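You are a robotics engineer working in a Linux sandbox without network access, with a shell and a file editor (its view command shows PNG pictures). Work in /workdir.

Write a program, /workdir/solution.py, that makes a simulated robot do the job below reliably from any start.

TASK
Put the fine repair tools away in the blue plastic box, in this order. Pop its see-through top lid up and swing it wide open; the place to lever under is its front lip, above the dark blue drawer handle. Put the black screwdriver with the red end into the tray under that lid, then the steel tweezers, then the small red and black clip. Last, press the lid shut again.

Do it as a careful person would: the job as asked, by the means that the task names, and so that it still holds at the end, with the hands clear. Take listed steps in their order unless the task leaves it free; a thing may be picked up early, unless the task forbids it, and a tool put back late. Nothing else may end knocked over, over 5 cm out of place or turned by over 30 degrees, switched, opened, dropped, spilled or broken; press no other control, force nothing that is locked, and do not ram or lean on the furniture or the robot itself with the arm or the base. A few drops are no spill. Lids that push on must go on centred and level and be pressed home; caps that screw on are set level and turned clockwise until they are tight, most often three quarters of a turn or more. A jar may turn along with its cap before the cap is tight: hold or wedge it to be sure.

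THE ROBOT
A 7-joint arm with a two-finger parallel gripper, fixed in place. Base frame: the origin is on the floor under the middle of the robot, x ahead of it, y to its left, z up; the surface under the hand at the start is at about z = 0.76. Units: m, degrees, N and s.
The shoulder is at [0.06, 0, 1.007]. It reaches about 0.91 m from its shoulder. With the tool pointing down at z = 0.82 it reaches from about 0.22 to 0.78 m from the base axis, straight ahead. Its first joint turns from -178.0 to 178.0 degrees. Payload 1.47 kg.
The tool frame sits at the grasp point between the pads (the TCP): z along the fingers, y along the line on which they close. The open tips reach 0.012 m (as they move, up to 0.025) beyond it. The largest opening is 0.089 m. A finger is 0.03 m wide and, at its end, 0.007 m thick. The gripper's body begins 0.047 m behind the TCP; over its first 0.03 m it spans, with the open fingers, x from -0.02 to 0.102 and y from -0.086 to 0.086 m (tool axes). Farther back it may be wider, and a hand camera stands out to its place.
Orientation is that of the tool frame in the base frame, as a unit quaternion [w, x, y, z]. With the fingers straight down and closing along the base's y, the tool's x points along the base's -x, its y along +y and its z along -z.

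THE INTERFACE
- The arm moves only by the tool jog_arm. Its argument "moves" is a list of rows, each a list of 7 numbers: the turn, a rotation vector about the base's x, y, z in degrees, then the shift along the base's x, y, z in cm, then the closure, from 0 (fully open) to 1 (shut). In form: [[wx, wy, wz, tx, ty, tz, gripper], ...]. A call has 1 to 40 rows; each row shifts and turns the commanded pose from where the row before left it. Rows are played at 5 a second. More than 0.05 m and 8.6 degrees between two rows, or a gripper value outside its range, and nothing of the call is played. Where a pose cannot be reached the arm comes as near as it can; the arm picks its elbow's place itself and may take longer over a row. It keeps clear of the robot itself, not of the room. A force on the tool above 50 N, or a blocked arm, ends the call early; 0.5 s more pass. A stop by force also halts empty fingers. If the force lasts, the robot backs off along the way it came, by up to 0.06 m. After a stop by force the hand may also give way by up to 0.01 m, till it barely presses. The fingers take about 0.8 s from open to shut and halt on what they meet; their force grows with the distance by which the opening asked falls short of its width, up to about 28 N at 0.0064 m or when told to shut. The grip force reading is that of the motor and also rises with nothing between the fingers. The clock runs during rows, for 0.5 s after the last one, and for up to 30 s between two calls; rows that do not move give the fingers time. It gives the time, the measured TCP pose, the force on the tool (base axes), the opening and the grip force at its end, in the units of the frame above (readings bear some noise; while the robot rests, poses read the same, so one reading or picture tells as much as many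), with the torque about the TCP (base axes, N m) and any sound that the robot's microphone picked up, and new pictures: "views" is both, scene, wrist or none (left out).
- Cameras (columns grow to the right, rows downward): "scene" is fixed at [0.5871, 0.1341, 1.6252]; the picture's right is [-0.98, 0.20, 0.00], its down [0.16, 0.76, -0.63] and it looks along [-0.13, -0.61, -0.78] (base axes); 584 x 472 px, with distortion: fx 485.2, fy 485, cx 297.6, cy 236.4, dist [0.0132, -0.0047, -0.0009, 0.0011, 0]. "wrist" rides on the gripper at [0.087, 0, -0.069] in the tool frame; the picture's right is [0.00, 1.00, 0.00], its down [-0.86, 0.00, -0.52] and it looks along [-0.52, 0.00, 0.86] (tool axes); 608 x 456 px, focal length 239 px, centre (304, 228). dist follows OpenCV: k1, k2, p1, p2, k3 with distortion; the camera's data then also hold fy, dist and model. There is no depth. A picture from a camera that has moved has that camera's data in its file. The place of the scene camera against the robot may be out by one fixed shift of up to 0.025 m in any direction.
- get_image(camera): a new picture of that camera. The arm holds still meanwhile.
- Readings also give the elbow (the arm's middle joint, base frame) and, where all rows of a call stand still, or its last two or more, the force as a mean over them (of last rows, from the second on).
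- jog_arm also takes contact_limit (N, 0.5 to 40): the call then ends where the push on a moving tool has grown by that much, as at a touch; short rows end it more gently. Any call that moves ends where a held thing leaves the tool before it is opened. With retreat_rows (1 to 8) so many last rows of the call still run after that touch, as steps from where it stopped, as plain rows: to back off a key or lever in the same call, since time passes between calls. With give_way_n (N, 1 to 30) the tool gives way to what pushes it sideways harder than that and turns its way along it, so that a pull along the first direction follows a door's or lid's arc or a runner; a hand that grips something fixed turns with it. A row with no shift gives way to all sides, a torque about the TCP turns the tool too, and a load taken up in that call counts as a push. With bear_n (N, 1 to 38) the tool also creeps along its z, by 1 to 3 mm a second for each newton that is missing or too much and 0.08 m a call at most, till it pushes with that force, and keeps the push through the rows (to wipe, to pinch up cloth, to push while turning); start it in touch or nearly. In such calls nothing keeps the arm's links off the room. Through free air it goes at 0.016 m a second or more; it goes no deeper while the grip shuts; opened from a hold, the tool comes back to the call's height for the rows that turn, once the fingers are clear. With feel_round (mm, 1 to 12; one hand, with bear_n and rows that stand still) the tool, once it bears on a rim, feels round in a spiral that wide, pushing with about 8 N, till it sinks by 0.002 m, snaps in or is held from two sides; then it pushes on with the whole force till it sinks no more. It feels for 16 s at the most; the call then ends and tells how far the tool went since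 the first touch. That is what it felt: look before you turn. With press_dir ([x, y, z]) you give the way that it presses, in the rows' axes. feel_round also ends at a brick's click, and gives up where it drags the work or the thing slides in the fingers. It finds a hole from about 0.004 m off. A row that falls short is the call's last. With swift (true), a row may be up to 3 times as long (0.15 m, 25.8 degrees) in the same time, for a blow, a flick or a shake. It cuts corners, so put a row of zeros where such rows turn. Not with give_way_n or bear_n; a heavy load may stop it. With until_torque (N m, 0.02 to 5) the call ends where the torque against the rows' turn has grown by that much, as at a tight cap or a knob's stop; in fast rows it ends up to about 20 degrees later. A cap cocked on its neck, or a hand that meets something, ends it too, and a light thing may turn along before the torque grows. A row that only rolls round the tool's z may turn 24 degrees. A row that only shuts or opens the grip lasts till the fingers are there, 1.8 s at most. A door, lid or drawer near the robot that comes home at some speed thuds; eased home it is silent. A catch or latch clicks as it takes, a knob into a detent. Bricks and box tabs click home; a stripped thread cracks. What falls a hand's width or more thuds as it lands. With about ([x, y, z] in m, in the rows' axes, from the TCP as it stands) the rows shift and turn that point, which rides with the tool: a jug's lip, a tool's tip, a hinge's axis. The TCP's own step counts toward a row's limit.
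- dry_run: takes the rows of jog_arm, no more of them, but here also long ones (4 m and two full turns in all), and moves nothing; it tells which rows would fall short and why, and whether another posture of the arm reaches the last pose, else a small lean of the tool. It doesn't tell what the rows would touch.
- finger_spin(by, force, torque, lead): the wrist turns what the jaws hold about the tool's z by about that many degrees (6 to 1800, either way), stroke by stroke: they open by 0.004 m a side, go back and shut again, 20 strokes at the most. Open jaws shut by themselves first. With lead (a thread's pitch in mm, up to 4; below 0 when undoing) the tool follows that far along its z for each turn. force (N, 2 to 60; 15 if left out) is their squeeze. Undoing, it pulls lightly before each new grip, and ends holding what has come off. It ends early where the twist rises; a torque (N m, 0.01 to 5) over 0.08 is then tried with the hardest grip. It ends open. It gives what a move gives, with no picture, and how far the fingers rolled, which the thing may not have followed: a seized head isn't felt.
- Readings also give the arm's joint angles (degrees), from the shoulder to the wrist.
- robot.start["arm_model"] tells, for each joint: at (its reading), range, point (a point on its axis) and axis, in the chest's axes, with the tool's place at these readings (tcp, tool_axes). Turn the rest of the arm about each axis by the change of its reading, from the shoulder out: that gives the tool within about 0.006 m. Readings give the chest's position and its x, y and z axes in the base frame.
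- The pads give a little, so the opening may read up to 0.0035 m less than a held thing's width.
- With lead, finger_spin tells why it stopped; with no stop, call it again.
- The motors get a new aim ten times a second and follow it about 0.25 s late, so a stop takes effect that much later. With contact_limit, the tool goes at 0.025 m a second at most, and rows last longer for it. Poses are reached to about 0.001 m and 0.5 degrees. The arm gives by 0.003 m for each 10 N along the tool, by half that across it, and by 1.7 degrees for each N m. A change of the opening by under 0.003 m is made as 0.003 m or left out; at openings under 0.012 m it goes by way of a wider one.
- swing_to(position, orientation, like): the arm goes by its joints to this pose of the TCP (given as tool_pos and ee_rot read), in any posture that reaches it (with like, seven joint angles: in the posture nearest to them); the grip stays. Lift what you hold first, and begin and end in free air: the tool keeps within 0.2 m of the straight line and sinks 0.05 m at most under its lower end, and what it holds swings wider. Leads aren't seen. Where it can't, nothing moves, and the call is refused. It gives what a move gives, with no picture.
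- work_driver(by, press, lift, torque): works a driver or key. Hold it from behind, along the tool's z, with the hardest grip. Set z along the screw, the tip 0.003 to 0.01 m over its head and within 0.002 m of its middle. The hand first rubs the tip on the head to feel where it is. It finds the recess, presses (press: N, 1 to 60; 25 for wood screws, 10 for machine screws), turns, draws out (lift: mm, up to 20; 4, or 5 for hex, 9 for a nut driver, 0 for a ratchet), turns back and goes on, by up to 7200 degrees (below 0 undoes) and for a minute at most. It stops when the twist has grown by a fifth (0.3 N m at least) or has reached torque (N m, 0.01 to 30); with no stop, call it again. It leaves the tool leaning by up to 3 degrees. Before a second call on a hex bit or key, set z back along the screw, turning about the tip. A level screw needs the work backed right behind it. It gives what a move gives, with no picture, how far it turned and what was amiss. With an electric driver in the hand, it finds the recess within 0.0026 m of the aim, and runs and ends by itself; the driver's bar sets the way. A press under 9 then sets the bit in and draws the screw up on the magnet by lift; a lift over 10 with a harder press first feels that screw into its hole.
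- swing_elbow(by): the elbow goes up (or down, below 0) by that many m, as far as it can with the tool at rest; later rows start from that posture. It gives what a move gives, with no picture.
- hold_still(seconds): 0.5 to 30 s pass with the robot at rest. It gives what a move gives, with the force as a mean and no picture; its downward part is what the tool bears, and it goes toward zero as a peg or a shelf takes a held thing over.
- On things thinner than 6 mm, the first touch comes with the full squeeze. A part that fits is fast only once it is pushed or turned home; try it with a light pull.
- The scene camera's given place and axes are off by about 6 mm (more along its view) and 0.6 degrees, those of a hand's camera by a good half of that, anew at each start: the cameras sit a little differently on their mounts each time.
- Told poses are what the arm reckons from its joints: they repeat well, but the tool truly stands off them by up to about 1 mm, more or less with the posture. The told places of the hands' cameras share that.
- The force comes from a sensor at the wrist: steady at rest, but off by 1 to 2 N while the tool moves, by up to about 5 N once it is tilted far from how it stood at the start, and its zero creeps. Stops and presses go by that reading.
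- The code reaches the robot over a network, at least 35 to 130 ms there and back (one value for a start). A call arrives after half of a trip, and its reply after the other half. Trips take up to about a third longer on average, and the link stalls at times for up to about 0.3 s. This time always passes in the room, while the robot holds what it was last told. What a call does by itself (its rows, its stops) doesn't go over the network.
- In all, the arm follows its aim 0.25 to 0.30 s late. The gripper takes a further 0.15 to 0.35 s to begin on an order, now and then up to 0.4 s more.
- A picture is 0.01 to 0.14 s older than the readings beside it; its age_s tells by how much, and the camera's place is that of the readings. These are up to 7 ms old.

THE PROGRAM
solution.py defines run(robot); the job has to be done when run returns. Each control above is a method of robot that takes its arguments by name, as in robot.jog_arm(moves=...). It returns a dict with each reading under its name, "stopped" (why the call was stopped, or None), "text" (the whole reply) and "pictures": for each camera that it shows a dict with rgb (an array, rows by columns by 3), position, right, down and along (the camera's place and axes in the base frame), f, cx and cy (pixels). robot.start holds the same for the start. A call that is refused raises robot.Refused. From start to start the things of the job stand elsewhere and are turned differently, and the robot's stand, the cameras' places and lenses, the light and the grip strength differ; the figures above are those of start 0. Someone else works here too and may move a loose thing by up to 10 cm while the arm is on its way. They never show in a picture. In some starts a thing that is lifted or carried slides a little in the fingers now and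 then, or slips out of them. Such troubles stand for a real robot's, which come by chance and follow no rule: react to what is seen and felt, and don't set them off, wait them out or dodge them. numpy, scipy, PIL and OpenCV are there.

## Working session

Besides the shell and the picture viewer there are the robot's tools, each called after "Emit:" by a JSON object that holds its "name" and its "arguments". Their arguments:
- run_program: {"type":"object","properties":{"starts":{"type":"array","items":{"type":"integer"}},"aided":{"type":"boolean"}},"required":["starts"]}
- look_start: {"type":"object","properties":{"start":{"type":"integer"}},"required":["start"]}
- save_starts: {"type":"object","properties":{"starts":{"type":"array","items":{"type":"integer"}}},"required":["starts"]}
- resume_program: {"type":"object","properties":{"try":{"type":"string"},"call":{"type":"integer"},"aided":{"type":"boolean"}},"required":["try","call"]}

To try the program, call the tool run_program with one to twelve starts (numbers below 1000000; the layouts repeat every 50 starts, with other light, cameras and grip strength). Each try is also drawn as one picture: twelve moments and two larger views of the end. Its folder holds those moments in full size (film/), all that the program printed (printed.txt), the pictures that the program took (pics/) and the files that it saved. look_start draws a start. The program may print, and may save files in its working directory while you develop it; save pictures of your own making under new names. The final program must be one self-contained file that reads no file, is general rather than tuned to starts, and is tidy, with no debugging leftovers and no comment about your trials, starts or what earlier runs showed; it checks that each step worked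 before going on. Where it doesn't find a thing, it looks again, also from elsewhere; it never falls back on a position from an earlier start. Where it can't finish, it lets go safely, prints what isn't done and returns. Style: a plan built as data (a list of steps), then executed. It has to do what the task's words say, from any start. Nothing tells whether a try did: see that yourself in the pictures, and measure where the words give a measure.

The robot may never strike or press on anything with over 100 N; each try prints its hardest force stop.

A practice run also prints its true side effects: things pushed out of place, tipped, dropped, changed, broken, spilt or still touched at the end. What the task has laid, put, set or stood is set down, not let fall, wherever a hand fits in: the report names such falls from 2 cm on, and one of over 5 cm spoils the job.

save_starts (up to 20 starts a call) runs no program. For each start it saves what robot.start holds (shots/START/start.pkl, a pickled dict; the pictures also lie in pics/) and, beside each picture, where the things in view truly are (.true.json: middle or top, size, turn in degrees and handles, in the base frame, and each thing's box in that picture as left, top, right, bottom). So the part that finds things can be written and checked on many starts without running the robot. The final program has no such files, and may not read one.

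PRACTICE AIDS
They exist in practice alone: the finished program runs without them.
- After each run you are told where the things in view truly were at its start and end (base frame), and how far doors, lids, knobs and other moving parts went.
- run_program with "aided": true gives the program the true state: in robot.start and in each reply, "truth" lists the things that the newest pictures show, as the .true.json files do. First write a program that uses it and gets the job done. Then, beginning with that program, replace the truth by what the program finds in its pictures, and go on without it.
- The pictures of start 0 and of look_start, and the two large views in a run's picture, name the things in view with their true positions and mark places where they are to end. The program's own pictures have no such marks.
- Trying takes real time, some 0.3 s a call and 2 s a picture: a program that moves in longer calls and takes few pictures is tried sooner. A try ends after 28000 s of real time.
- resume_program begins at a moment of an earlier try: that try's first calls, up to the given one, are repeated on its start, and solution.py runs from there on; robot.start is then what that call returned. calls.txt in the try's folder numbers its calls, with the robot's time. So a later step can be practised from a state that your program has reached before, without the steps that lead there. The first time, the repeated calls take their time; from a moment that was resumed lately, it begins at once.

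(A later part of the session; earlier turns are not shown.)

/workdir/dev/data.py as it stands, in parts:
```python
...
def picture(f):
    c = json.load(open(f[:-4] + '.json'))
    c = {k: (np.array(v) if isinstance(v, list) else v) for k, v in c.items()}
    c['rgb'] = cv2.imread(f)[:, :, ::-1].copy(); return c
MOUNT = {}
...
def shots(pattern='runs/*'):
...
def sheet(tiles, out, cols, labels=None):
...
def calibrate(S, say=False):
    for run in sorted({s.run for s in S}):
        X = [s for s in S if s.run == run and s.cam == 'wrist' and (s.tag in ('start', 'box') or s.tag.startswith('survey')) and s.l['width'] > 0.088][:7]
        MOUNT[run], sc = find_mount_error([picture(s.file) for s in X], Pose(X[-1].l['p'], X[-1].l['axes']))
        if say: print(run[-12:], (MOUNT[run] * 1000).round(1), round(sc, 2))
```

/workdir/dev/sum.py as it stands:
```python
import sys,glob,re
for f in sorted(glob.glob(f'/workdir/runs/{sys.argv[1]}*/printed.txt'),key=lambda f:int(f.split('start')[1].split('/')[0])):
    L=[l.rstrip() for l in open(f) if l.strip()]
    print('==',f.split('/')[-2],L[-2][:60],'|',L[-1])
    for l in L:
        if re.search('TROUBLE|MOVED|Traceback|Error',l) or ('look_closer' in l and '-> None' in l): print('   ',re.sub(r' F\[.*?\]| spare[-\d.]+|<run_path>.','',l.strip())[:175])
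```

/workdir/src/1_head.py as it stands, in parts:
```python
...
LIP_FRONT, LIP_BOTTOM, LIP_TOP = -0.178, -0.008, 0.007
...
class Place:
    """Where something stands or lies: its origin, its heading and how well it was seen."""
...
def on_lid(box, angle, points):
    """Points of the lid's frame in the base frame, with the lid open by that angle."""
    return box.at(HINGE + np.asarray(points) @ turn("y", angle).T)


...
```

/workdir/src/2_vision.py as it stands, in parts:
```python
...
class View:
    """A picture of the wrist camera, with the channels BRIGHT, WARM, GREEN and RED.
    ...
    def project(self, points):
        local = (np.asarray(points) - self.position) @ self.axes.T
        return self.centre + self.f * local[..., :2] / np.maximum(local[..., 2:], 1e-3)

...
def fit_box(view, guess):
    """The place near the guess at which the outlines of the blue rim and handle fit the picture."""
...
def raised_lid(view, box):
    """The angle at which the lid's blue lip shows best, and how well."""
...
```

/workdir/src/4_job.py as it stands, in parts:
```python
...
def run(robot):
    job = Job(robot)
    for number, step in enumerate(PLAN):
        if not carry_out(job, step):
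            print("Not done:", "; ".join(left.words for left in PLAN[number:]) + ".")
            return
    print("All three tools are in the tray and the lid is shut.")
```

Emit:
{"name": "run_program", "arguments": {"starts": [123,173,223,119,137,106,114,177,184,151], "aided": true}}

```text
start 123: the program ran to its end; ended at 342 s after 121 calls; force stops 0; side effects: none; picture: runs/016_start123/film.png
truly, at the start (base frame, m): organiser lid middle [0.524, -0.47, 0.871], turned to -0.0 degrees (shut 0.0, open 95.0); precision screwdriver middle [0.737, -0.155, 0.767], turned 55.0 degrees; steel tweezers middle [0.383, -0.274, 0.76], turned 0.0 degrees; red clip middle [0.212, -0.103, 0.765], turned 31.0 degrees
truly, at the end (base frame, m): organiser lid middle [0.524, -0.471, 0.871], turned to -0.0 degrees (shut 0.0, open 95.0); precision screwdriver middle [0.524, -0.437, 0.834], turned 0.0 degrees; organiser top tray top [0.525, -0.471, 0.829], turned -92.0 degrees; steel tweezers middle [0.522, -0.466, 0.83], turned 1.0 degrees; red clip middle [0.485, -0.496, 0.835], turned -180.0 degrees; tweezer leg middle [0.525, -0.466, 0.834], turned to -0.0 degrees (shut 0.0, open 4.0); blue organiser box middle [0.525, -0.471, 0.804], turned -90.0 degrees; organiser drawer middle [0.521, -0.471, 0.784], slid to -0.0 (shut 0.0, open 0.117); loose phone speaker middle [0.3, -0.15, 0.762], turned -90.0 degrees; black test lead middle [0.684, -0.285, 0.765]; red test lead middle [0.712, -0.364, 0.764]; yellow box lid middle [0.7, -0.546, 0.799], turned to -0.0 degrees (shut 0.0, open 110.0); short pry tool middle [0.717, -0.297, 0.764], turned -29.0 degrees; yellow parts box middle [0.7, -0.546, 0.778], turned -113.0 degrees; smart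 watch middle [0.4, -0.7, 0.765], turned -90.0 degrees; inner tail strap middle [0.433, -0.7, 0.761], turned to 0.0 degrees (shut 0.0, open 80.0)
truly, parts that move: organiser lid turns from 0 (shut) to 95 (open) degrees: -0 at the start, -0 to 89 on the way, -0 at the end; tweezer leg turns from 0 (shut) to 4 (open) degrees: -0 at the start, -0 to 0.1 on the way, -0 at the end; organiser drawer slides from 0 (shut) to 117 (open) mm: 0 at the start, 0 to 0 on the way, -0 at the end; outer buckle strap turns from 0 (shut) to 80 (open) degrees: -0 at the start, -0 to -0 on the way, -0 at the end; inner buckle strap turns from 0 (shut) to 80 (open) degrees: 0 at the start, 0 to 0 on the way, 0 at the end; inner tail strap turns from 0 (shut) to 80 (open) degrees: 0 at the start, 0 to 0 on the way, 0 at the end; outer tail strap turns from 0 (shut) to 80 (open) degrees: -0 at the start, -0 to -0 on the way, -0 at the end; yellow box lid turns from 0 (shut) to 110 (open) degrees: -0 at the start, -0 to -0 on the way, -0 at the end

start 173: the program ran to its end; ended at 133 s after 47 calls; force stops 2, the hardest at 51 N; side effects: organiser drawer was changed; picture: runs/016_start173/film.png
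truly, at the start (base frame, m): organiser lid middle [0.524, -0.47, 0.871], turned to -0.0 degrees (shut 0.0, open 95.0); precision screwdriver middle [0.737, -0.155, 0.767], turned 55.0 degrees; organiser top tray top [0.525, -0.47, 0.829], turned -92.0 degrees; steel tweezers middle [0.383, -0.274, 0.76], turned 0.0 degrees; red clip middle [0.212, -0.103, 0.765], turned 31.0 degrees
truly, at the end (base frame, m): organiser lid middle [0.673, -0.464, 0.939], turned to 93.6 degrees (shut 0.0, open 95.0); precision screwdriver middle [0.737, -0.155, 0.767], turned 55.0 degrees; organiser top tray top [0.565, -0.496, 0.831], turned -76.0 degrees; steel tweezers middle [0.383, -0.274, 0.76], turned 0.0 degrees; red clip middle [0.212, -0.103, 0.765], turned 31.0 degrees; sim tray middle [0.484, -0.484, 0.772], turned -100.0 degrees; blue organiser box middle [0.565, -0.496, 0.806], turned -74.0 degrees; organiser drawer middle [0.549, -0.501, 0.785], slid to 0.0136 (shut 0.0, open 0.117); sim tray middle [0.512, -0.541, 0.772], turned -64.0 degrees; tweezer leg middle [0.386, -0.274, 0.764], turned to -0.0 degrees (shut 0.0, open 4.0); yellow box lid middle [0.7, -0.546, 0.799], turned to -0.0 degrees (shut 0.0, open 110.0); black test lead middle [0.684, -0.285, 0.765]; red test lead middle [0.716, -0.365, 0.764]; yellow parts box middle [0.7, -0.546, 0.778], turned -113.0 degrees; smart watch middle [0.4, -0.7, 0.765], turned -90.0 degrees; inner tail strap middle [0.433, -0.7, 0.761], turned to 0.0 degrees (shut 0.0, open 80.0)
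truly, parts that move: organiser lid turns from 0 (shut) to 95 (open) degrees: -0 at the start, -0 to 95 on the way, 93.6 at the end; tweezer leg turns from 0 (shut) to 4 (open) degrees: -0 at the start, -0 to -0 on the way, -0 at the end; organiser drawer slides from 0 (shut) to 117 (open) mm: 0 at the start, 0 to 20.2 on the way, 13.6 at the end; outer buckle strap turns from 0 (shut) to 80 (open) degrees: -0 at the start, -0 to -0 on the way, -0 at the end; inner buckle strap turns from 0 (shut) to 80 (open) degrees: 0 at the start, 0 to 0 on the way, 0 at the end; inner tail strap turns from 0 (shut) to 80 (open) degrees: 0 at the start, 0 to 0 on the way, 0 at the end; outer tail strap turns from 0 (shut) to 80 (open) degrees: -0 at the start, -0 to -0 on the way, -0 at the end; yellow box lid turns from 0 (shut) to 110 (open) degrees: -0 at the start, -0 to -0 on the way, -0 at the end

start 223: the program ran to its end; ended at 338 s after 121 calls; force stops 0; side effects: none; picture: runs/016_start223/film.png
truly, at the start (base frame, m): organiser lid middle [0.524, -0.47, 0.871], turned to -0.0 degrees (shut 0.0, open 95.0); precision screwdriver middle [0.737, -0.155, 0.767], turned 55.0 degrees; organiser top tray top [0.525, -0.47, 0.829], turned -92.0 degrees; steel tweezers middle [0.383, -0.274, 0.76], turned 0.0 degrees; red clip middle [0.212, -0.103, 0.765], turned 31.0 degrees
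truly, at the end (base frame, m): organiser lid middle [0.524, -0.47, 0.871], turned to -0.0 degrees (shut 0.0, open 95.0); precision screwdriver middle [0.551, -0.419, 0.834], turned 0.0 degrees; organiser top tray top [0.525, -0.47, 0.829], turned -92.0 degrees; steel tweezers middle [0.525, -0.465, 0.83], turned 0.0 degrees; red clip middle [0.492, -0.496, 0.835], turned -179.0 degrees; tweezer leg middle [0.528, -0.465, 0.834], turned to -0.0 degrees (shut 0.0, open 4.0); blue organiser box middle [0.525, -0.47, 0.804], turned -90.0 degrees; organiser drawer middle [0.52, -0.47, 0.784], slid to 0.0 (shut 0.0, open 0.117); loose phone speaker middle [0.3, -0.15, 0.762], turned -90.0 degrees; black test lead middle [0.684, -0.285, 0.765]; red test lead middle [0.712, -0.364, 0.764]; yellow box lid middle [0.7, -0.546, 0.799], turned to -0.0 degrees (shut 0.0, open 110.0); short pry tool middle [0.717, -0.297, 0.764], turned -29.0 degrees; yellow parts box middle [0.7, -0.546, 0.778], turned -113.0 degrees; smart watch middle [0.4, -0.7, 0.765], turned -90.0 degrees; inner tail strap middle [0.433, -0.7, 0.761], turned to 0.0 degrees (shut 0.0, open 80.0)
truly, parts that move: organiser lid turns from 0 (shut) to 95 (open) degrees: -0 at the start, -0 to 89.9 on the way, -0 at the end; tweezer leg turns from 0 (shut) to 4 (open) degrees: -0 at the start, -0 to -0 on the way, -0 at the end; organiser drawer slides from 0 (shut) to 117 (open) mm: 0 at the start, 0 to 0 on the way, 0 at the end; outer buckle strap turns from 0 (shut) to 80 (open) degrees: -0 at the start, -0 to -0 on the way, -0 at the end; inner buckle strap turns from 0 (shut) to 80 (open) degrees: 0 at the start, 0 to 0 on the way, 0 at the end; inner tail strap turns from 0 (shut) to 80 (open) degrees: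 0 at the start, 0 to 0 on the way, 0 at the end; outer tail strap turns from 0 (shut) to 80 (open) degrees: -0 at the start, -0 to -0 on the way, -0 at the end; yellow box lid turns from 0 (shut) to 110 (open) degrees: -0 at the start, -0 to -0 on the way, -0 at the end

start 119: the program ran to its end; ended at 655 s after 255 calls; force stops 0; side effects: none; picture: runs/016_start119/film.png
truly, at the start (base frame, m): organiser lid middle [0.524, -0.57, 0.871], turned to -0.0 degrees (shut 0.0, open 95.0); precision screwdriver middle [0.737, -0.255, 0.767], turned 55.0 degrees; organiser top tray top [0.525, -0.57, 0.829], turned -92.0 degrees; steel tweezers middle [0.473, -0.312, 0.76], turned 137.0 degrees; red clip middle [0.39, -0.623, 0.765], turned -94.0 degrees
truly, at the end (base frame, m): organiser lid middle [0.523, -0.57, 0.871], turned to -0.0 degrees (shut 0.0, open 95.0); precision screwdriver middle [0.525, -0.531, 0.834], turned 1.0 degrees; organiser top tray top [0.524, -0.57, 0.829], turned -92.0 degrees; steel tweezers middle [0.524, -0.564, 0.83], turned 1.0 degrees; red clip middle [0.487, -0.594, 0.835], turned -177.0 degrees; tweezer leg middle [0.527, -0.564, 0.834], turned to -0.0 degrees (shut 0.0, open 4.0); sim tray middle [0.478, -0.54, 0.772], turned -117.0 degrees; blue organiser box middle [0.524, -0.57, 0.804], turned -90.0 degrees; organiser drawer middle [0.52, -0.57, 0.784], slid to 0.0 (shut 0.0, open 0.117); loose phone speaker middle [0.3, -0.25, 0.762], turned -90.0 degrees; black test lead middle [0.684, -0.385, 0.765]; red test lead middle [0.712, -0.464, 0.764]; yellow box lid middle [0.7, -0.646, 0.799], turned to -0.0 degrees (shut 0.0, open 110.0); short pry tool middle [0.717, -0.397, 0.764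], turned -29.0 degrees; yellow parts box middle [0.7, -0.646, 0.778], turned -113.0 degrees; smart watch middle [0.4, -0.8, 0.765], turned -90.0 degrees
truly, parts that move: organiser lid turns from 0 (shut) to 95 (open) degrees: -0 at the start, -0 to 90.9 on the way, -0 at the end; tweezer leg turns from 0 (shut) to 4 (open) degrees: -0 at the start, -0 to -0 on the way, -0 at the end; organiser drawer slides from 0 (shut) to 117 (open) mm: 0 at the start, 0 to 0 on the way, 0 at the end; outer buckle strap turns from 0 (shut) to 80 (open) degrees: -0 at the start, -0 to -0 on the way, -0 at the end; inner buckle strap turns from 0 (shut) to 80 (open) degrees: 0 at the start, 0 to 0 on the way, 0 at the end; inner tail strap turns from 0 (shut) to 80 (open) degrees: 0 at the start, 0 to 0 on the way, 0 at the end; outer tail strap turns from 0 (shut) to 80 (open) degrees: -0 at the start, -0 to -0 on the way, -0 at the end; yellow box lid turns from 0 (shut) to 110 (open) degrees: -0 at the start, -0 to -0 on the way, -0 at the end

start 137: the program ran to its end; ended at 356 s after 123 calls; force stops 0; side effects: none; picture: runs/016_start137/film.png
truly, at the start (base frame, m): organiser lid middle [0.574, -0.57, 0.871], turned to -0.0 degrees (shut 0.0, open 95.0); precision screwdriver middle [0.787, -0.255, 0.767], turned 55.0 degrees; organiser top tray top [0.575, -0.57, 0.829], turned -92.0 degrees; steel tweezers middle [0.415, -0.195, 0.76], turned -82.0 degrees; red clip middle [0.396, -0.593, 0.765], turned -159.0 degrees; tweezer leg middle [0.415, -0.198, 0.764], turned to -0.0 degrees (shut 0.0, open 4.0); loose phone speaker middle [0.35, -0.25, 0.762], turned -90.0 degrees
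truly, at the end (base frame, m): organiser lid middle [0.574, -0.57, 0.871], turned to -0.0 degrees (shut 0.0, open 95.0); precision screwdriver middle [0.577, -0.531, 0.834], turned 0.0 degrees; organiser top tray top [0.575, -0.57, 0.829], turned -92.0 degrees; steel tweezers middle [0.572, -0.562, 0.83], turned 1.0 degrees; red clip middle [0.539, -0.595, 0.835], turned -178.0 degrees; tweezer leg middle [0.575, -0.562, 0.834], turned to -0.0 degrees (shut 0.0, open 4.0); blue organiser box middle [0.575, -0.57, 0.804], turned -90.0 degrees; organiser drawer middle [0.571, -0.57, 0.784], slid to 0.0 (shut 0.0, open 0.117); loose phone speaker middle [0.35, -0.25, 0.762], turned -90.0 degrees; black test lead middle [0.734, -0.385, 0.765]; red test lead middle [0.762, -0.464, 0.764]; yellow box lid middle [0.75, -0.646, 0.799], turned to -0.0 degrees (shut 0.0, open 110.0); short pry tool middle [0.767, -0.397, 0.764], turned -29.0 degrees; yellow parts box middle [0.75, -0.646, 0.778], turned -113.0 degrees; smart watch middle [0.45, -0.8, 0.765], turned -90.0 degrees; inner tail strap middle [0.483, -0.8, 0.761], turned to 0.0 degrees (shut 0.0, open 80.0)
truly, parts that move: organiser lid turns from 0 (shut) to 95 (open) degrees: -0 at the start, -0 to 90 on the way, -0 at the end; tweezer leg turns from 0 (shut) to 4 (open) degrees: -0 at the start, -0 to 0.1 on the way, -0 at the end; organiser drawer slides from 0 (shut) to 117 (open) mm: 0 at the start, 0 to 0 on the way, 0 at the end; outer buckle strap turns from 0 (shut) to 80 (open) degrees: -0 at the start, -0 to -0 on the way, -0 at the end; inner buckle strap turns from 0 (shut) to 80 (open) degrees: 0 at the start, 0 to 0 on the way, 0 at the end; inner tail strap turns from 0 (shut) to 80 (open) degrees: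 0 at the start, 0 to 0 on the way, 0 at the end; outer tail strap turns from 0 (shut) to 80 (open) degrees: -0 at the start, -0 to -0 on the way, -0 at the end; yellow box lid turns from 0 (shut) to 110 (open) degrees: -0 at the start, -0 to -0 on the way, -0 at the end

start 106: the program ran to its end; ended at 358 s after 121 calls; force stops 0; side effects: none; picture: runs/016_start106/film.png
truly, at the start (base frame, m): organiser lid middle [0.574, -0.47, 0.871], turned to -0.0 degrees (shut 0.0, open 95.0); precision screwdriver middle [0.787, -0.155, 0.767], turned 55.0 degrees; organiser top tray top [0.575, -0.47, 0.829], turned -92.0 degrees; red clip middle [0.458, -0.374, 0.765], turned 108.0 degrees
truly, at the end (base frame, m): organiser lid middle [0.574, -0.471, 0.871], turned to -0.0 degrees (shut 0.0, open 95.0); precision screwdriver middle [0.579, -0.436, 0.834], turned 0.0 degrees; steel tweezers middle [0.575, -0.467, 0.83], turned 1.0 degrees; red clip middle [0.536, -0.501, 0.835], turned -179.0 degrees; tweezer leg middle [0.578, -0.467, 0.834], turned to -0.0 degrees (shut 0.0, open 4.0); blue organiser box middle [0.575, -0.471, 0.804], turned -90.0 degrees; organiser drawer middle [0.57, -0.471, 0.784], slid to 0.0 (shut 0.0, open 0.117); loose phone speaker middle [0.35, -0.15, 0.762], turned -90.0 degrees; black test lead middle [0.734, -0.285, 0.765]; red test lead middle [0.762, -0.364, 0.764]; yellow box lid middle [0.75, -0.546, 0.799], turned to -0.0 degrees (shut 0.0, open 110.0); short pry tool middle [0.767, -0.297, 0.764], turned -29.0 degrees; yellow parts box middle [0.75, -0.546, 0.778], turned -113.0 degrees; smart watch middle [0.45, -0.7, 0.765], turned -90.0 degrees; inner tail strap middle [0.483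, -0.7, 0.761], turned to 0.0 degrees (shut 0.0, open 80.0); outer tail strap middle [0.508, -0.7, 0.761], turned to -0.0 degrees (shut 0.0, open 80.0)
truly, parts that move: organiser lid turns from 0 (shut) to 95 (open) degrees: -0 at the start, -0 to 90.4 on the way, -0 at the end; tweezer leg turns from 0 (shut) to 4 (open) degrees: -0 at the start, -0 to 0.1 on the way, -0 at the end; organiser drawer slides from 0 (shut) to 117 (open) mm: 0 at the start, 0 to 0 on the way, 0 at the end; outer buckle strap turns from 0 (shut) to 80 (open) degrees: -0 at the start, -0 to -0 on the way, -0 at the end; inner buckle strap turns from 0 (shut) to 80 (open) degrees: 0 at the start, 0 to 0 on the way, 0 at the end; inner tail strap turns from 0 (shut) to 80 (open) degrees: 0 at the start, 0 to 0 on the way, 0 at the end; outer tail strap turns from 0 (shut) to 80 (open) degrees: -0 at the start, -0 to -0 on the way, -0 at the end; yellow box lid turns from 0 (shut) to 110 (open) degrees: -0 at the start, -0 to -0 on the way, -0 at the end

start 114: the program ran to its end; ended at 348 s after 121 calls; force stops 0; side effects: none; picture: runs/016_start114/film.png
truly, at the start (base frame, m): organiser lid middle [0.574, -0.57, 0.871], turned to -0.0 degrees (shut 0.0, open 95.0); precision screwdriver middle [0.787, -0.255, 0.767], turned 55.0 degrees; organiser top tray top [0.575, -0.57, 0.829], turned -92.0 degrees; steel tweezers middle [0.352, -0.514, 0.76], turned -117.0 degrees; red clip middle [0.384, -0.447, 0.765], turned -158.0 degrees
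truly, at the end (base frame, m): organiser lid middle [0.573, -0.57, 0.871], turned to -0.0 degrees (shut 0.0, open 95.0); precision screwdriver middle [0.575, -0.533, 0.834], turned 0.0 degrees; organiser top tray top [0.574, -0.57, 0.829], turned -92.0 degrees; steel tweezers middle [0.572, -0.569, 0.83], turned 2.0 degrees; red clip middle [0.533, -0.606, 0.835], turned -179.0 degrees; tweezer leg middle [0.575, -0.569, 0.834], turned to -0.0 degrees (shut 0.0, open 4.0); sim tray middle [0.528, -0.539, 0.772], turned -117.0 degrees; blue organiser box middle [0.574, -0.57, 0.804], turned -90.0 degrees; organiser drawer middle [0.57, -0.57, 0.784], slid to 0.0 (shut 0.0, open 0.117); sim tray middle [0.537, -0.6, 0.772], turned -76.0 degrees; loose phone speaker middle [0.35, -0.25, 0.762], turned -90.0 degrees; black test lead middle [0.734, -0.385, 0.765]; red test lead middle [0.762, -0.464, 0.764]; yellow box lid middle [0.75, -0.646, 0.799], turned to -0.0 degrees (shut 0.0, open 110.0); short pry tool middle [0.767, -0.397, 0.764], turned -29.0 degrees; yellow parts box middle [0.75, -0.646, 0.778], turned -113.0 degrees
truly, parts that move: organiser lid turns from 0 (shut) to 95 (open) degrees: -0 at the start, -0 to 89.5 on the way, -0 at the end; tweezer leg turns from 0 (shut) to 4 (open) degrees: -0 at the start, -0 to -0 on the way, -0 at the end; organiser drawer slides from 0 (shut) to 117 (open) mm: 0 at the start, 0 to 0 on the way, 0 at the end; outer buckle strap turns from 0 (shut) to 80 (open) degrees: -0 at the start, -0 to -0 on the way, -0 at the end; inner buckle strap turns from 0 (shut) to 80 (open) degrees: 0 at the start, 0 to 0 on the way, 0 at the end; inner tail strap turns from 0 (shut) to 80 (open) degrees: 0 at the start, 0 to 0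 on the way, 0 at the end; outer tail strap turns from 0 (shut) to 80 (open) degrees: -0 at the start, -0 to -0 on the way, -0 at the end; yellow box lid turns from 0 (shut) to 110 (open) degrees: -0 at the start, -0 to -0 on the way, -0 at the end

start 177: the program ran to its end; ended at 358 s after 124 calls; force stops 0; side effects: none; picture: runs/016_start177/film.png
truly, at the start (base frame, m): organiser lid middle [0.574, -0.52, 0.871], turned to -0.0 degrees (shut 0.0, open 95.0); precision screwdriver middle [0.787, -0.205, 0.767], turned 55.0 degrees; steel tweezers middle [0.305, -0.096, 0.76], turned -70.0 degrees; red clip middle [0.533, -0.281, 0.765], turned 155.0 degrees
truly, at the end (base frame, m): organiser lid middle [0.574, -0.52, 0.871], turned to -0.0 degrees (shut 0.0, open 95.0); precision screwdriver middle [0.581, -0.482, 0.834], turned 0.0 degrees; organiser top tray top [0.575, -0.52, 0.829], turned -92.0 degrees; steel tweezers middle [0.574, -0.515, 0.83], turned 0.0 degrees; red clip middle [0.534, -0.55, 0.835], turned 0.0 degrees; tweezer leg middle [0.577, -0.515, 0.834], turned to -0.0 degrees (shut 0.0, open 4.0); sim tray middle [0.529, -0.49, 0.772], turned -117.0 degrees; blue organiser box middle [0.575, -0.52, 0.804], turned -90.0 degrees; organiser drawer middle [0.571, -0.52, 0.784], slid to 0.0 (shut 0.0, open 0.117); loose phone speaker middle [0.35, -0.2, 0.762], turned -90.0 degrees; black test lead middle [0.734, -0.335, 0.765]; red test lead middle [0.762, -0.414, 0.764]; yellow box lid middle [0.75, -0.596, 0.799], turned to -0.0 degrees (shut 0.0, open 110.0); short pry tool middle [0.767, -0.347, 0.764], turned -29.0 degrees; yellow parts box middle [0.75, -0.596, 0.778], turned -113.0 degrees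; smart watch middle [0.45, -0.75, 0.765], turned -90.0 degrees
truly, parts that move: organiser lid turns from 0 (shut) to 95 (open) degrees: -0 at the start, -0 to 90.1 on the way, -0 at the end; tweezer leg turns from 0 (shut) to 4 (open) degrees: -0 at the start, -0 to 0.3 on the way, -0 at the end; organiser drawer slides from 0 (shut) to 117 (open) mm: 0 at the start, 0 to 0 on the way, 0 at the end; outer buckle strap turns from 0 (shut) to 80 (open) degrees: -0 at the start, -0 to -0 on the way, -0 at the end; inner buckle strap turns from 0 (shut) to 80 (open) degrees: 0 at the start, 0 to 0 on the way, 0 at the end; inner tail strap turns from 0 (shut) to 80 (open) degrees: 0 at the start, 0 to 0 on the way, 0 at the end; outer tail strap turns from 0 (shut) to 80 (open) degrees: -0 at the start, -0 to -0 on the way, -0 at the end; yellow box lid turns from 0 (shut) to 110 (open) degrees: -0 at the start, -0 to -0 on the way, -0 at the end

start 184: the program ran to its end; ended at 357 s after 120 calls; force stops 0; side effects: none; picture: runs/016_start184/film.png
truly, at the start (base frame, m): organiser lid middle [0.574, -0.52, 0.871], turned to -0.0 degrees (shut 0.0, open 95.0); precision screwdriver middle [0.787, -0.205, 0.767], turned 55.0 degrees; steel tweezers middle [0.403, -0.313, 0.76], turned 178.0 degrees; red clip middle [0.555, -0.291, 0.765], turned 106.0 degrees
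truly, at the end (base frame, m): organiser lid middle [0.574, -0.52, 0.871], turned to -0.0 degrees (shut 0.0, open 95.0); precision screwdriver middle [0.58, -0.483, 0.834], turned 0.0 degrees; organiser top tray top [0.575, -0.52, 0.829], turned -92.0 degrees; steel tweezers middle [0.575, -0.513, 0.83], turned 0.0 degrees; red clip middle [0.535, -0.543, 0.835], turned -1.0 degrees; tweezer leg middle [0.577, -0.513, 0.834], turned to -0.0 degrees (shut 0.0, open 4.0); blue organiser box middle [0.575, -0.52, 0.804], turned -90.0 degrees; organiser drawer middle [0.571, -0.52, 0.784], slid to 0.0 (shut 0.0, open 0.117); loose phone speaker middle [0.35, -0.2, 0.762], turned -90.0 degrees; black test lead middle [0.734, -0.335, 0.765]; red test lead middle [0.762, -0.414, 0.764]; yellow box lid middle [0.75, -0.596, 0.799], turned to -0.0 degrees (shut 0.0, open 110.0); short pry tool middle [0.767, -0.347, 0.764], turned -29.0 degrees; yellow parts box middle [0.75, -0.596, 0.778], turned -113.0 degrees; smart watch middle [0.45, -0.75, 0.765], turned -90.0 degrees; inner tail strap middle [0.483, -0.75, 0.761], turned to 0.0 degrees (shut 0.0, open 80.0)
truly, parts that move: organiser lid turns from 0 (shut) to 95 (open) degrees: -0 at the start, -0 to 90 on the way, -0 at the end; tweezer leg turns from 0 (shut) to 4 (open) degrees: -0 at the start, -0 to -0 on the way, -0 at the end; organiser drawer slides from 0 (shut) to 117 (open) mm: 0 at the start, 0 to 0 on the way, 0 at the end; outer buckle strap turns from 0 (shut) to 80 (open) degrees: -0 at the start, -0 to -0 on the way, -0 at the end; inner buckle strap turns from 0 (shut) to 80 (open) degrees: 0 at the start, 0 to 0 on the way, 0 at the end; inner tail strap turns from 0 (shut) to 80 (open) degrees: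 0 at the start, 0 to 0 on the way, 0 at the end; outer tail strap turns from 0 (shut) to 80 (open) degrees: -0 at the start, -0 to -0 on the way, -0 at the end; yellow box lid turns from 0 (shut) to 110 (open) degrees: -0 at the start, -0 to -0 on the way, -0 at the end

start 151: the program ran to its end; ended at 389 s after 145 calls; force stops 0; side effects: none; picture: runs/016_start151/film.png
truly, at the start (base frame, m): organiser lid middle [0.524, -0.52, 0.871], turned to -0.0 degrees (shut 0.0, open 95.0); precision screwdriver middle [0.737, -0.205, 0.767], turned 55.0 degrees; organiser top tray top [0.525, -0.52, 0.829], turned -92.0 degrees; steel tweezers middle [0.366, -0.507, 0.76], turned 174.0 degrees; red clip middle [0.388, -0.211, 0.765], turned 164.0 degrees
truly, at the end (base frame, m): organiser lid middle [0.524, -0.52, 0.871], turned to -0.0 degrees (shut 0.0, open 95.0); precision screwdriver middle [0.526, -0.484, 0.834], turned -1.0 degrees; organiser top tray top [0.525, -0.52, 0.829], turned -92.0 degrees; steel tweezers middle [0.525, -0.515, 0.83], turned 180.0 degrees; red clip middle [0.486, -0.55, 0.835], turned 0.0 degrees; tweezer leg middle [0.522, -0.515, 0.834], turned to -0.0 degrees (shut 0.0, open 4.0); blue organiser box middle [0.525, -0.52, 0.804], turned -90.0 degrees; organiser drawer middle [0.52, -0.52, 0.784], slid to 0.0 (shut 0.0, open 0.117); loose phone speaker middle [0.3, -0.2, 0.762], turned -90.0 degrees; black test lead middle [0.684, -0.335, 0.765]; red test lead middle [0.712, -0.414, 0.764]; yellow box lid middle [0.7, -0.596, 0.799], turned to -0.0 degrees (shut 0.0, open 110.0); short pry tool middle [0.717, -0.347, 0.764], turned -29.0 degrees; yellow parts box middle [0.7, -0.596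, 0.778], turned -113.0 degrees; smart watch middle [0.4, -0.75, 0.765], turned -90.0 degrees; inner tail strap middle [0.433, -0.75, 0.761], turned to 0.0 degrees (shut 0.0, open 80.0)
truly, parts that move: organiser lid turns from 0 (shut) to 95 (open) degrees: -0 at the start, -0 to 90.6 on the way, -0 at the end; tweezer leg turns from 0 (shut) to 4 (open) degrees: -0 at the start, -0 to 0.1 on the way, -0 at the end; organiser drawer slides from 0 (shut) to 117 (open) mm: 0 at the start, 0 to 0 on the way, 0 at the end; outer buckle strap turns from 0 (shut) to 80 (open) degrees: -0 at the start, -0 to -0 on the way, -0 at the end; inner buckle strap turns from 0 (shut) to 80 (open) degrees: 0 at the start, 0 to 0 on the way, 0 at the end; inner tail strap turns from 0 (shut) to 80 (open) degrees: 0 at the start, 0 to 0 on the way, 0 at the end; outer tail strap turns from 0 (shut) to 80 (open) degrees: -0 at the start, -0 to -0 on the way, -0 at the end; yellow box lid turns from 0 (shut) to 110 (open) degrees: -0 at the start, -0 to -0 on the way, -0 at the end
```

```bash
cd /workdir && python3 dev/sum.py 016 | cut -c1-170; grep -v '^\s*$' runs/016_start173/printed.txt | cut -c1-260 | head -30; cut -c1-150 runs/016_start173/calls.txt | sed -n '18,34p'
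```

```text
== 016_start106 All three tools are in the tray and the lid is shut. | cpu 75 clock 357.8
== 016_start114 All three tools are in the tray and the lid is shut. | cpu 78 clock 348.2
== 016_start119 All three tools are in the tray and the lid is shut. | cpu 156 clock 655.4
    TROUBLE Trouble: the fingers missed the clip <[0.3886, -0.6232, 0.8091] h84 pitch5 side-18> w0.022 j[-57, 54, -20, 62, 38, 66, 12]   None
    TROUBLE Trouble: the arm was stopped (stopped in row 1: the held thing left the tool; the commanded pose is now the measured one) <[0.3889, -0.6298, 0.771] h80 pitch9
    TROUBLE Trouble: the fingers missed the clip <[0.3935, -0.62, 0.8114] h62 pitch9 side-21> w0.022 j[-68, 47, 0, 75, 27, 51, 34]   None
    MOVED red clip [0.396, -0.62, 0.765] -105.0 -> [0.403, -0.62, 0.765] -120.0 0 at tray red clip
    TROUBLE Trouble: the fingers missed the clip <[0.3973, -0.6256, 0.8105] h54 pitch20 side-12> w0.022 j[-66, 62, -7, 46, 31, 75, 47]   None
    MOVED red clip [0.403, -0.62, 0.765] -120.0 -> [0.413, -0.624, 0.765] -146.0 0 at tray red clip
== 016_start123 All three tools are in the tray and the lid is shut. | cpu 77 clock 342.2
== 016_start137 All three tools are in the tray and the lid is shut. | cpu 77 clock 356.2
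== 016_start151 All three tools are in the tray and the lid is shut. | cpu 85 clock 388.8
    MOVED red clip [0.388, -0.211, 0.765] 164.0 -> [0.456, -0.163, 0.765] 158.0 0 at near red clip
    TROUBLE Trouble: the clip is no longer there <[0.3877, -0.2116, 0.8053] h161 pitch-0 side0> w0.0288 j[21, -3, -54, 144, -4, 37, -11]   None
== 016_start173 Not done: swing the lid wide open; put the screwdriver into  | cpu 11 clock 132.6
    TROUBLE Trouble: the arm was stopped (stopped in row 31: the force on the tool passed its limit at 50 N (the readings are from after the stop); the commanded pose is 
    MOVED blue organiser box [0.526, -0.47, 0.804] -90.0 -> [0.546, -0.483, 0.806] -83.0 1 at opened
    TROUBLE Trouble: the arm was stopped (stopped in row 33: the force on the tool passed its limit at 51 N (the readings are from after the stop); the commanded pose is 
    MOVED blue organiser box [0.546, -0.483, 0.806] -83.0 -> [0.565, -0.496, 0.806] -74.0 1 at opened
== 016_start177 All three tools are in the tray and the lid is shut. | cpu 76 clock 357.7
== 016_start184 All three tools are in the tray and the lid is shut. | cpu 76 clock 357.2
== 016_start223 All three tools are in the tray and the lid is shut. | cpu 76 clock 338.1
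  20.3 find_mount_error  -> [0.00148148 0.         0.00314815] 1.3152 
  30.2 raised_lid  -> 70.0000 0.0047335774 
  30.2 look_at_box  -> None [0.5284 -0.4723 0.760 y-0 s0.39] lid 0.0 true -0.0 [0.525, -0.47, 0.804]
  42.0 feel  -> True <[0.4598, -0.4727, 0.8741] h89 pitch0 side-80 spare0.224> F[0.2, 0.4, 0.1] w0.0889 j[-47, 35, -28, 115, 109, 84, -54] stopped in row 9:  
  43.1 feel  -> True <[0.46, -0.4721, 0.8746] h89 pitch0 side-80 spare0.225> F[-0.2, 0.3, 0.0] w0.0889 j[-47, 35, -28, 115, 109, 83, -54] stopped in row 3:  
  44.5 feel  -> True <[0.461, -0.4725, 0.8743] h90 pitch-0 side-80 spare0.225> F[-0.2, 0.3, 0.0] w0.0889 j[-47, 35, -28, 115, 109, 83, -54] stopped in row 4:  
  44.5 touch  -> 0.0016 <[0.461, -0.4725, 0.8743] h90 pitch-0 side-80 spare0.225> F[-0.2, 0.3, 0.0] w0.0889 j[-47, 35, -28, 115, 109, 83, -54] stopped in row 4:  
  47.9 feel  -> False <[0.4622, -0.4718, 0.9113] h90 pitch-0 side-80 spare0.228> F[-0.4, 0.6, -0.5] w0.0889 j[-46, 30, -29, 116, 107, 82, -51]  
  57.8 feel  -> False <[0.5859, -0.4718, 1.0289] h90 pitch-0 side-55 spare0.135> F[-0.7, 0.4, 0.0] w0.0889 j[-28, 24, -31, 93, 76, 54, -5]  
  66.9 raised_lid  -> 70.0000 0.34066045 
  66.9 look_at_box  -> None [0.5299 -0.4723 0.760 y-0 s0.62] lid 70.0 true 68.4 [0.526, -0.47, 0.804]
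  84.2 feel  -> False <[0.6447, -0.4714, 0.9624] h90 pitch0 side-85 spare0.144> F[-0.2, 0.1, -0.4] w0.0 j[-29, 41, -31, 96, 125, 72, -40]  
  96.6 raised_lid  -> 92.0000 0.06282443 
  96.6 look_at_box  -> None [0.5304 -0.4725 0.760 y-0 s0.63] lid 0.0 true 92.1 [0.526, -0.47, 0.804]
While trying to swing the lid wide open: the arm was stopped (stopped in row 31: the force on the tool passed its limit at 50 N (the readings are from after the stop); the commanded pose is now the measured one).
   TROUBLE <run_path>.Trouble: the arm was stopped (stopped in row 31: the force on the tool passed its limit at 50 N (the readings are from after the stop); the commanded pose is now the measured one) <[0.4806, -0.4772, 0.8399] h91 pitch-1 side-86 spare0.200>
   MOVED blue organiser box [0.526, -0.47, 0.804] -90.0 -> [0.546, -0.483, 0.806] -83.0 1 at opened
 114.5 raised_lid  -> 78.0000 0.021030296 
 114.5 look_at_box  -> None [0.5528 -0.4876 0.760 y6 s0.37] lid 0.0 true 95.0 [0.546, -0.483, 0.806]
While trying to swing the lid wide open: the arm was stopped (stopped in row 33: the force on the tool passed its limit at 51 N (the readings are from after the stop); the commanded pose is now the measured one).
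   TROUBLE <run_path>.Trouble: the arm was stopped (stopped in row 33: the force on the tool passed its limit at 51 N (the readings are from after the stop); the commanded pose is now the measured one) <[0.5007, -0.4972, 0.8396] h97 pitch-1 side-85 spare0.153>
   MOVED blue organiser box [0.546, -0.483, 0.806] -83.0 -> [0.565, -0.496, 0.806] -74.0 1 at opened
 132.6 raised_lid  -> 46.0000 0.12207413 
 132.6 look_at_box  -> None [0.5795 -0.4974 0.760 y16 s0.43] lid 0.0 true 93.6 [0.565, -0.496, 0.806]
Not done: swing the lid wide open; put the screwdriver into the tray; put the tweezers into the tray; put the clip into the tray; press the lid shut.
cpu 11 clock 132.6
18 39.6 s jog_arm
19 42.0 s jog_arm
20 43.1 s jog_arm
21 44.5 s jog_arm
22 47.9 s jog_arm
23 56.6 s jog_arm
24 57.8 s jog_arm
25 59.6 s jog_arm
26 65.2 s jog_arm
27 66.1 s swing_elbow
28 66.9 s jog_arm
29 73.9 s jog_arm
30 75.9 s jog_arm
31 78.0 s jog_arm
32 84.2 s jog_arm
33 86.2 s jog_arm
34 92.7 s jog_arm
```

View /workdir/runs/016_start173/film.png

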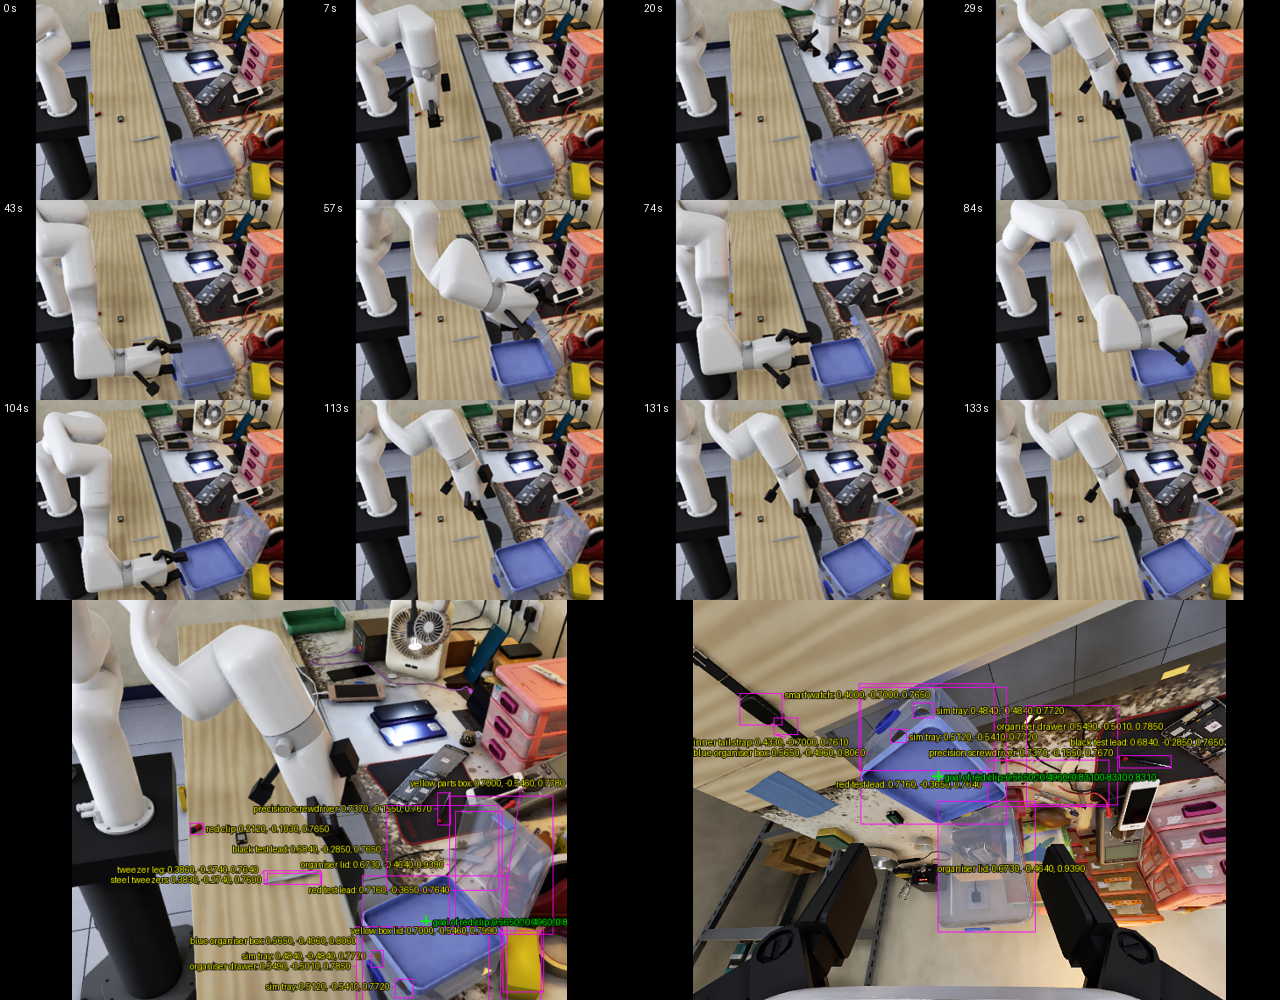

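```bash
cd /workdir && cat > dev/lidset.py <<'E'
exec(open('/workdir/dev/data.py').read())
D=[]
for pat in ('009*','010*','011*','012*','013*','014*','015*','016*'):
    S=[s for s in shots('runs/'+pat) if s.cam=='wrist']; calibrate(S)
    for s in S:
        if s.tag in('box','lifted','opened','shut') or s.tag.startswith('tray'):
            try: b=s.box
            except KeyError: continue
            if s.run.endswith('016_start173') and s.l['clock']>100: continue
            v=s.view; f=fit_box(v,b)
            D.append(dict(file=s.file,mount=MOUNT[s.run],width=s.l['width'],box=(f.p,f.yaw,f.score),lid=s.lid,name=s.name,tag=s.tag))
pickle.dump(D,open('/workdir/dev/lidset.pkl','wb'))
E
python3 dev/lidset.py; cat > dev/lidev.py <<'E'
exec(open('/workdir/dev/data.py').read())
D=pickle.load(open('/workdir/dev/lidset.pkl','rb'))
def load(d):
    p=picture(d['file']); v=View(p,d['mount'],d['width']); v.rgb=p['rgb']; return v,Place(*d['box'])
E
python3 - <<'E'
exec(open('/workdir/dev/lidev.py').read())
R=[]
for d in D:
    v,b=load(d); a,s=raised_lid(v,b); R.append((d['lid'],a,s,b.score,d['name'],d))
O=[r for r in R if r[0]>40]; C=[r for r in R if r[0]<=40]
print(len(O),len(C))
print('open, lowest sums'); [print('  ',r[0],r[1],round(r[2],2),round(r[3],2),r[4]) for r in sorted(O,key=lambda r:r[2]+r[3])[:10]]
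print('shut, highest sums'); [print('  ',r[0],r[1],round(r[2],2),round(r[3],2),r[4]) for r in sorted(C,key=lambda r:-r[2]-r[3])[:6]]
print('box open',np.percentile([r[3] for r in O],[0,1,5,50]),'shut',np.percentile([r[3] for r in C],[0,50,95,99,100]))
print('angle err',np.percentile([r[1]-r[0] for r in O],[0,1,50,99,100]))
T=[]
for r in sorted(O,key=lambda r:r[2])[:3]+sorted(C,key=lambda r:-r[2]-r[3])[:1]:
    v,b=load(r[5]); im=v.rgb.copy()
    for y in (-.016,.016):
        for z in (LIP_BOTTOM,LIP_TOP): cv2.circle(im,tuple(v.project(on_lid(b,r[0],[LIP_FRONT,y,z])).astype(int).tolist()),1,(255,0,255),-1)
    T.append(im[30:400,120:500])
sheet(T,'v/a.png',4)
E
```

```text
403 141
open, lowest sums
   68.2 69.0 0.06 0.35 009_start4 lifted
   69.0 70.0 0.08 0.35 009_start9 lifted
   91.1 66.0 0.0 0.67 009_start5 tray precision screwdriver
   91.1 67.0 0.0 0.68 009_start5 tray
   91.1 67.0 0.0 0.68 009_start5 tray steel tweezers
   91.1 67.0 0.0 0.69 009_start5 tray red clip
   91.1 66.0 0.0 0.69 009_start4 tray
   90.9 68.0 0.0 0.69 009_start1 tray steel tweezers
   92.1 92.0 0.06 0.63 016_start173 opened
   91.2 68.0 0.0 0.7 009_start4 tray steel tweezers
shut, highest sums
   -0.0 48.0 0.16 0.44 010_start10 shut
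   -0.0 50.0 0.08 0.49 012_start13 box
   -0.0 48.0 0.12 0.42 011_start36 box
   -0.0 47.0 0.08 0.46 010_start10 box
   -0.0 50.0 0.05 0.48 012_start13 shut
   -0.0 48.0 0.11 0.42 011_start14 shut
box open [0.3454 0.3655 0.5492 0.6364] shut [0.2135 0.4149 0.484  0.5019 0.5034]
angle err [-41.1   -25.884  -2.5     1.1     2.2  ]
```

View /workdir/v/a.png

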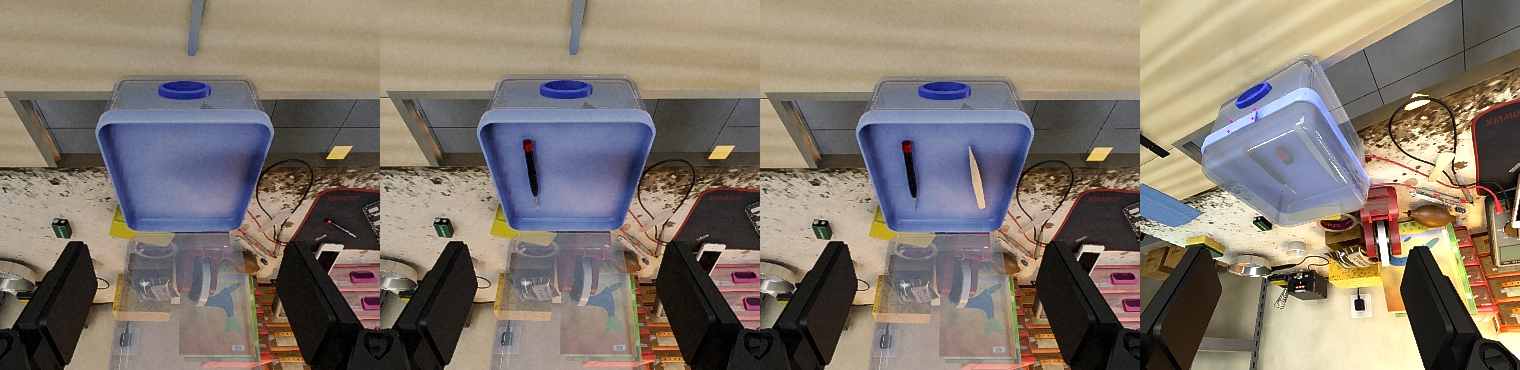

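```bash
cd /workdir && python3 - <<'E'
exec(open('/workdir/dev/lidev.py').read())
D=[d for d in D if not d['name'].startswith('009')]; pickle.dump(D,open('/workdir/dev/lidset.pkl','wb'))
R=[]
for d in D:
    v,b=load(d); a,s=raised_lid(v,b); R.append((d['lid'],a,s,b.score,d['name'],d))
O=[r for r in R if r[0]>40]; C=[r for r in R if r[0]<=40]
print(len(O),len(C))
print('open, lowest sums'); [print('  ',r[0],r[1],round(r[2],2),round(r[3],2),r[4]) for r in sorted(O,key=lambda r:r[2]+r[3])[:8]]
print('box open',np.percentile([r[3] for r in O],[0,1,5,50]),'shut',np.percentile([r[3] for r in C],[0,50,95,99,100]))
print('lip open',np.percentile([r[2] for r in O],[0,1,5,50]),'shut',np.percentile([r[2] for r in C],[0,50,95,99,100]))
print('angle err',np.percentile([r[1]-r[0] for r in O],[0,1,50,99,100]))
T=[];L=[];seen=set()
for r in sorted(O,key=lambda r:r[2]):
    if r[4].split()[0] in seen or len(T)>=6: continue
    seen.add(r[4].split()[0])
    v,b=load(r[5]); c=v.project(on_lid(b,r[0],[LIP_FRONT,0,0])).astype(int)
    im=cv2.resize(v.rgb[c[1]-30:c[1]+20,c[0]-40:c[0]+40],None,fx=3,fy=3,interpolation=cv2.INTER_NEAREST)
    for y in (-.016,.016):
        for z in (LIP_BOTTOM,LIP_TOP): cv2.circle(im,tuple(((v.project(on_lid(b,r[0],[LIP_FRONT,y,z]))-c+[40.5,30.5])*3).astype(int).tolist()),1,(255,0,255),-1)
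    T.append(im); L.append(f'{r[2]:.2f} {r[4]}')
for r in sorted(C,key=lambda r:r[3])[:3]+sorted(C,key=lambda r:-r[3])[:3]:
    v,b=load(r[5]); c=v.project(on_lid(b,r[0],[LIP_FRONT,0,0])).astype(int)
    im=cv2.resize(v.rgb[c[1]-25:c[1]+25,c[0]-40:c[0]+40],None,fx=3,fy=3,interpolation=cv2.INTER_NEAREST)
    for y in (-.016,.016):
        for z in (LIP_BOTTOM,LIP_TOP): cv2.circle(im,tuple(((v.project(on_lid(b,r[0],[LIP_FRONT,y,z]))-c+[40.5,25.5])*3).astype(int).tolist()),1,(255,0,255),-1)
    T.append(im); L.append(f'{r[3]:.2f} {r[4]}')
sheet(T,'v/a.png',6,L)
E
```

```text
363 124
open, lowest sums
   92.1 92.0 0.06 0.63 016_start173 opened
   67.3 67.0 0.28 0.55 013_start69 lifted
   67.6 68.0 0.28 0.55 016_start123 lifted
   89.8 85.0 0.3 0.55 013_start69 tray red clip
   67.7 68.0 0.29 0.56 015_start123 lifted
   89.8 84.0 0.32 0.54 013_start69 tray steel tweezers
   90.1 86.0 0.26 0.6 012_start25 tray red clip
   89.8 85.0 0.32 0.55 013_start69 tray precision screwdriver
box open [0.5353 0.5472 0.5618 0.6329] shut [0.355  0.4186 0.4853 0.5021 0.5034]
lip open [0.0625 0.2713 0.3084 0.4687] shut [-0.0093  0.013   0.0495  0.1143  0.1616]
angle err [-5.8 -5.1 -2.5  1.1  2.2]
```

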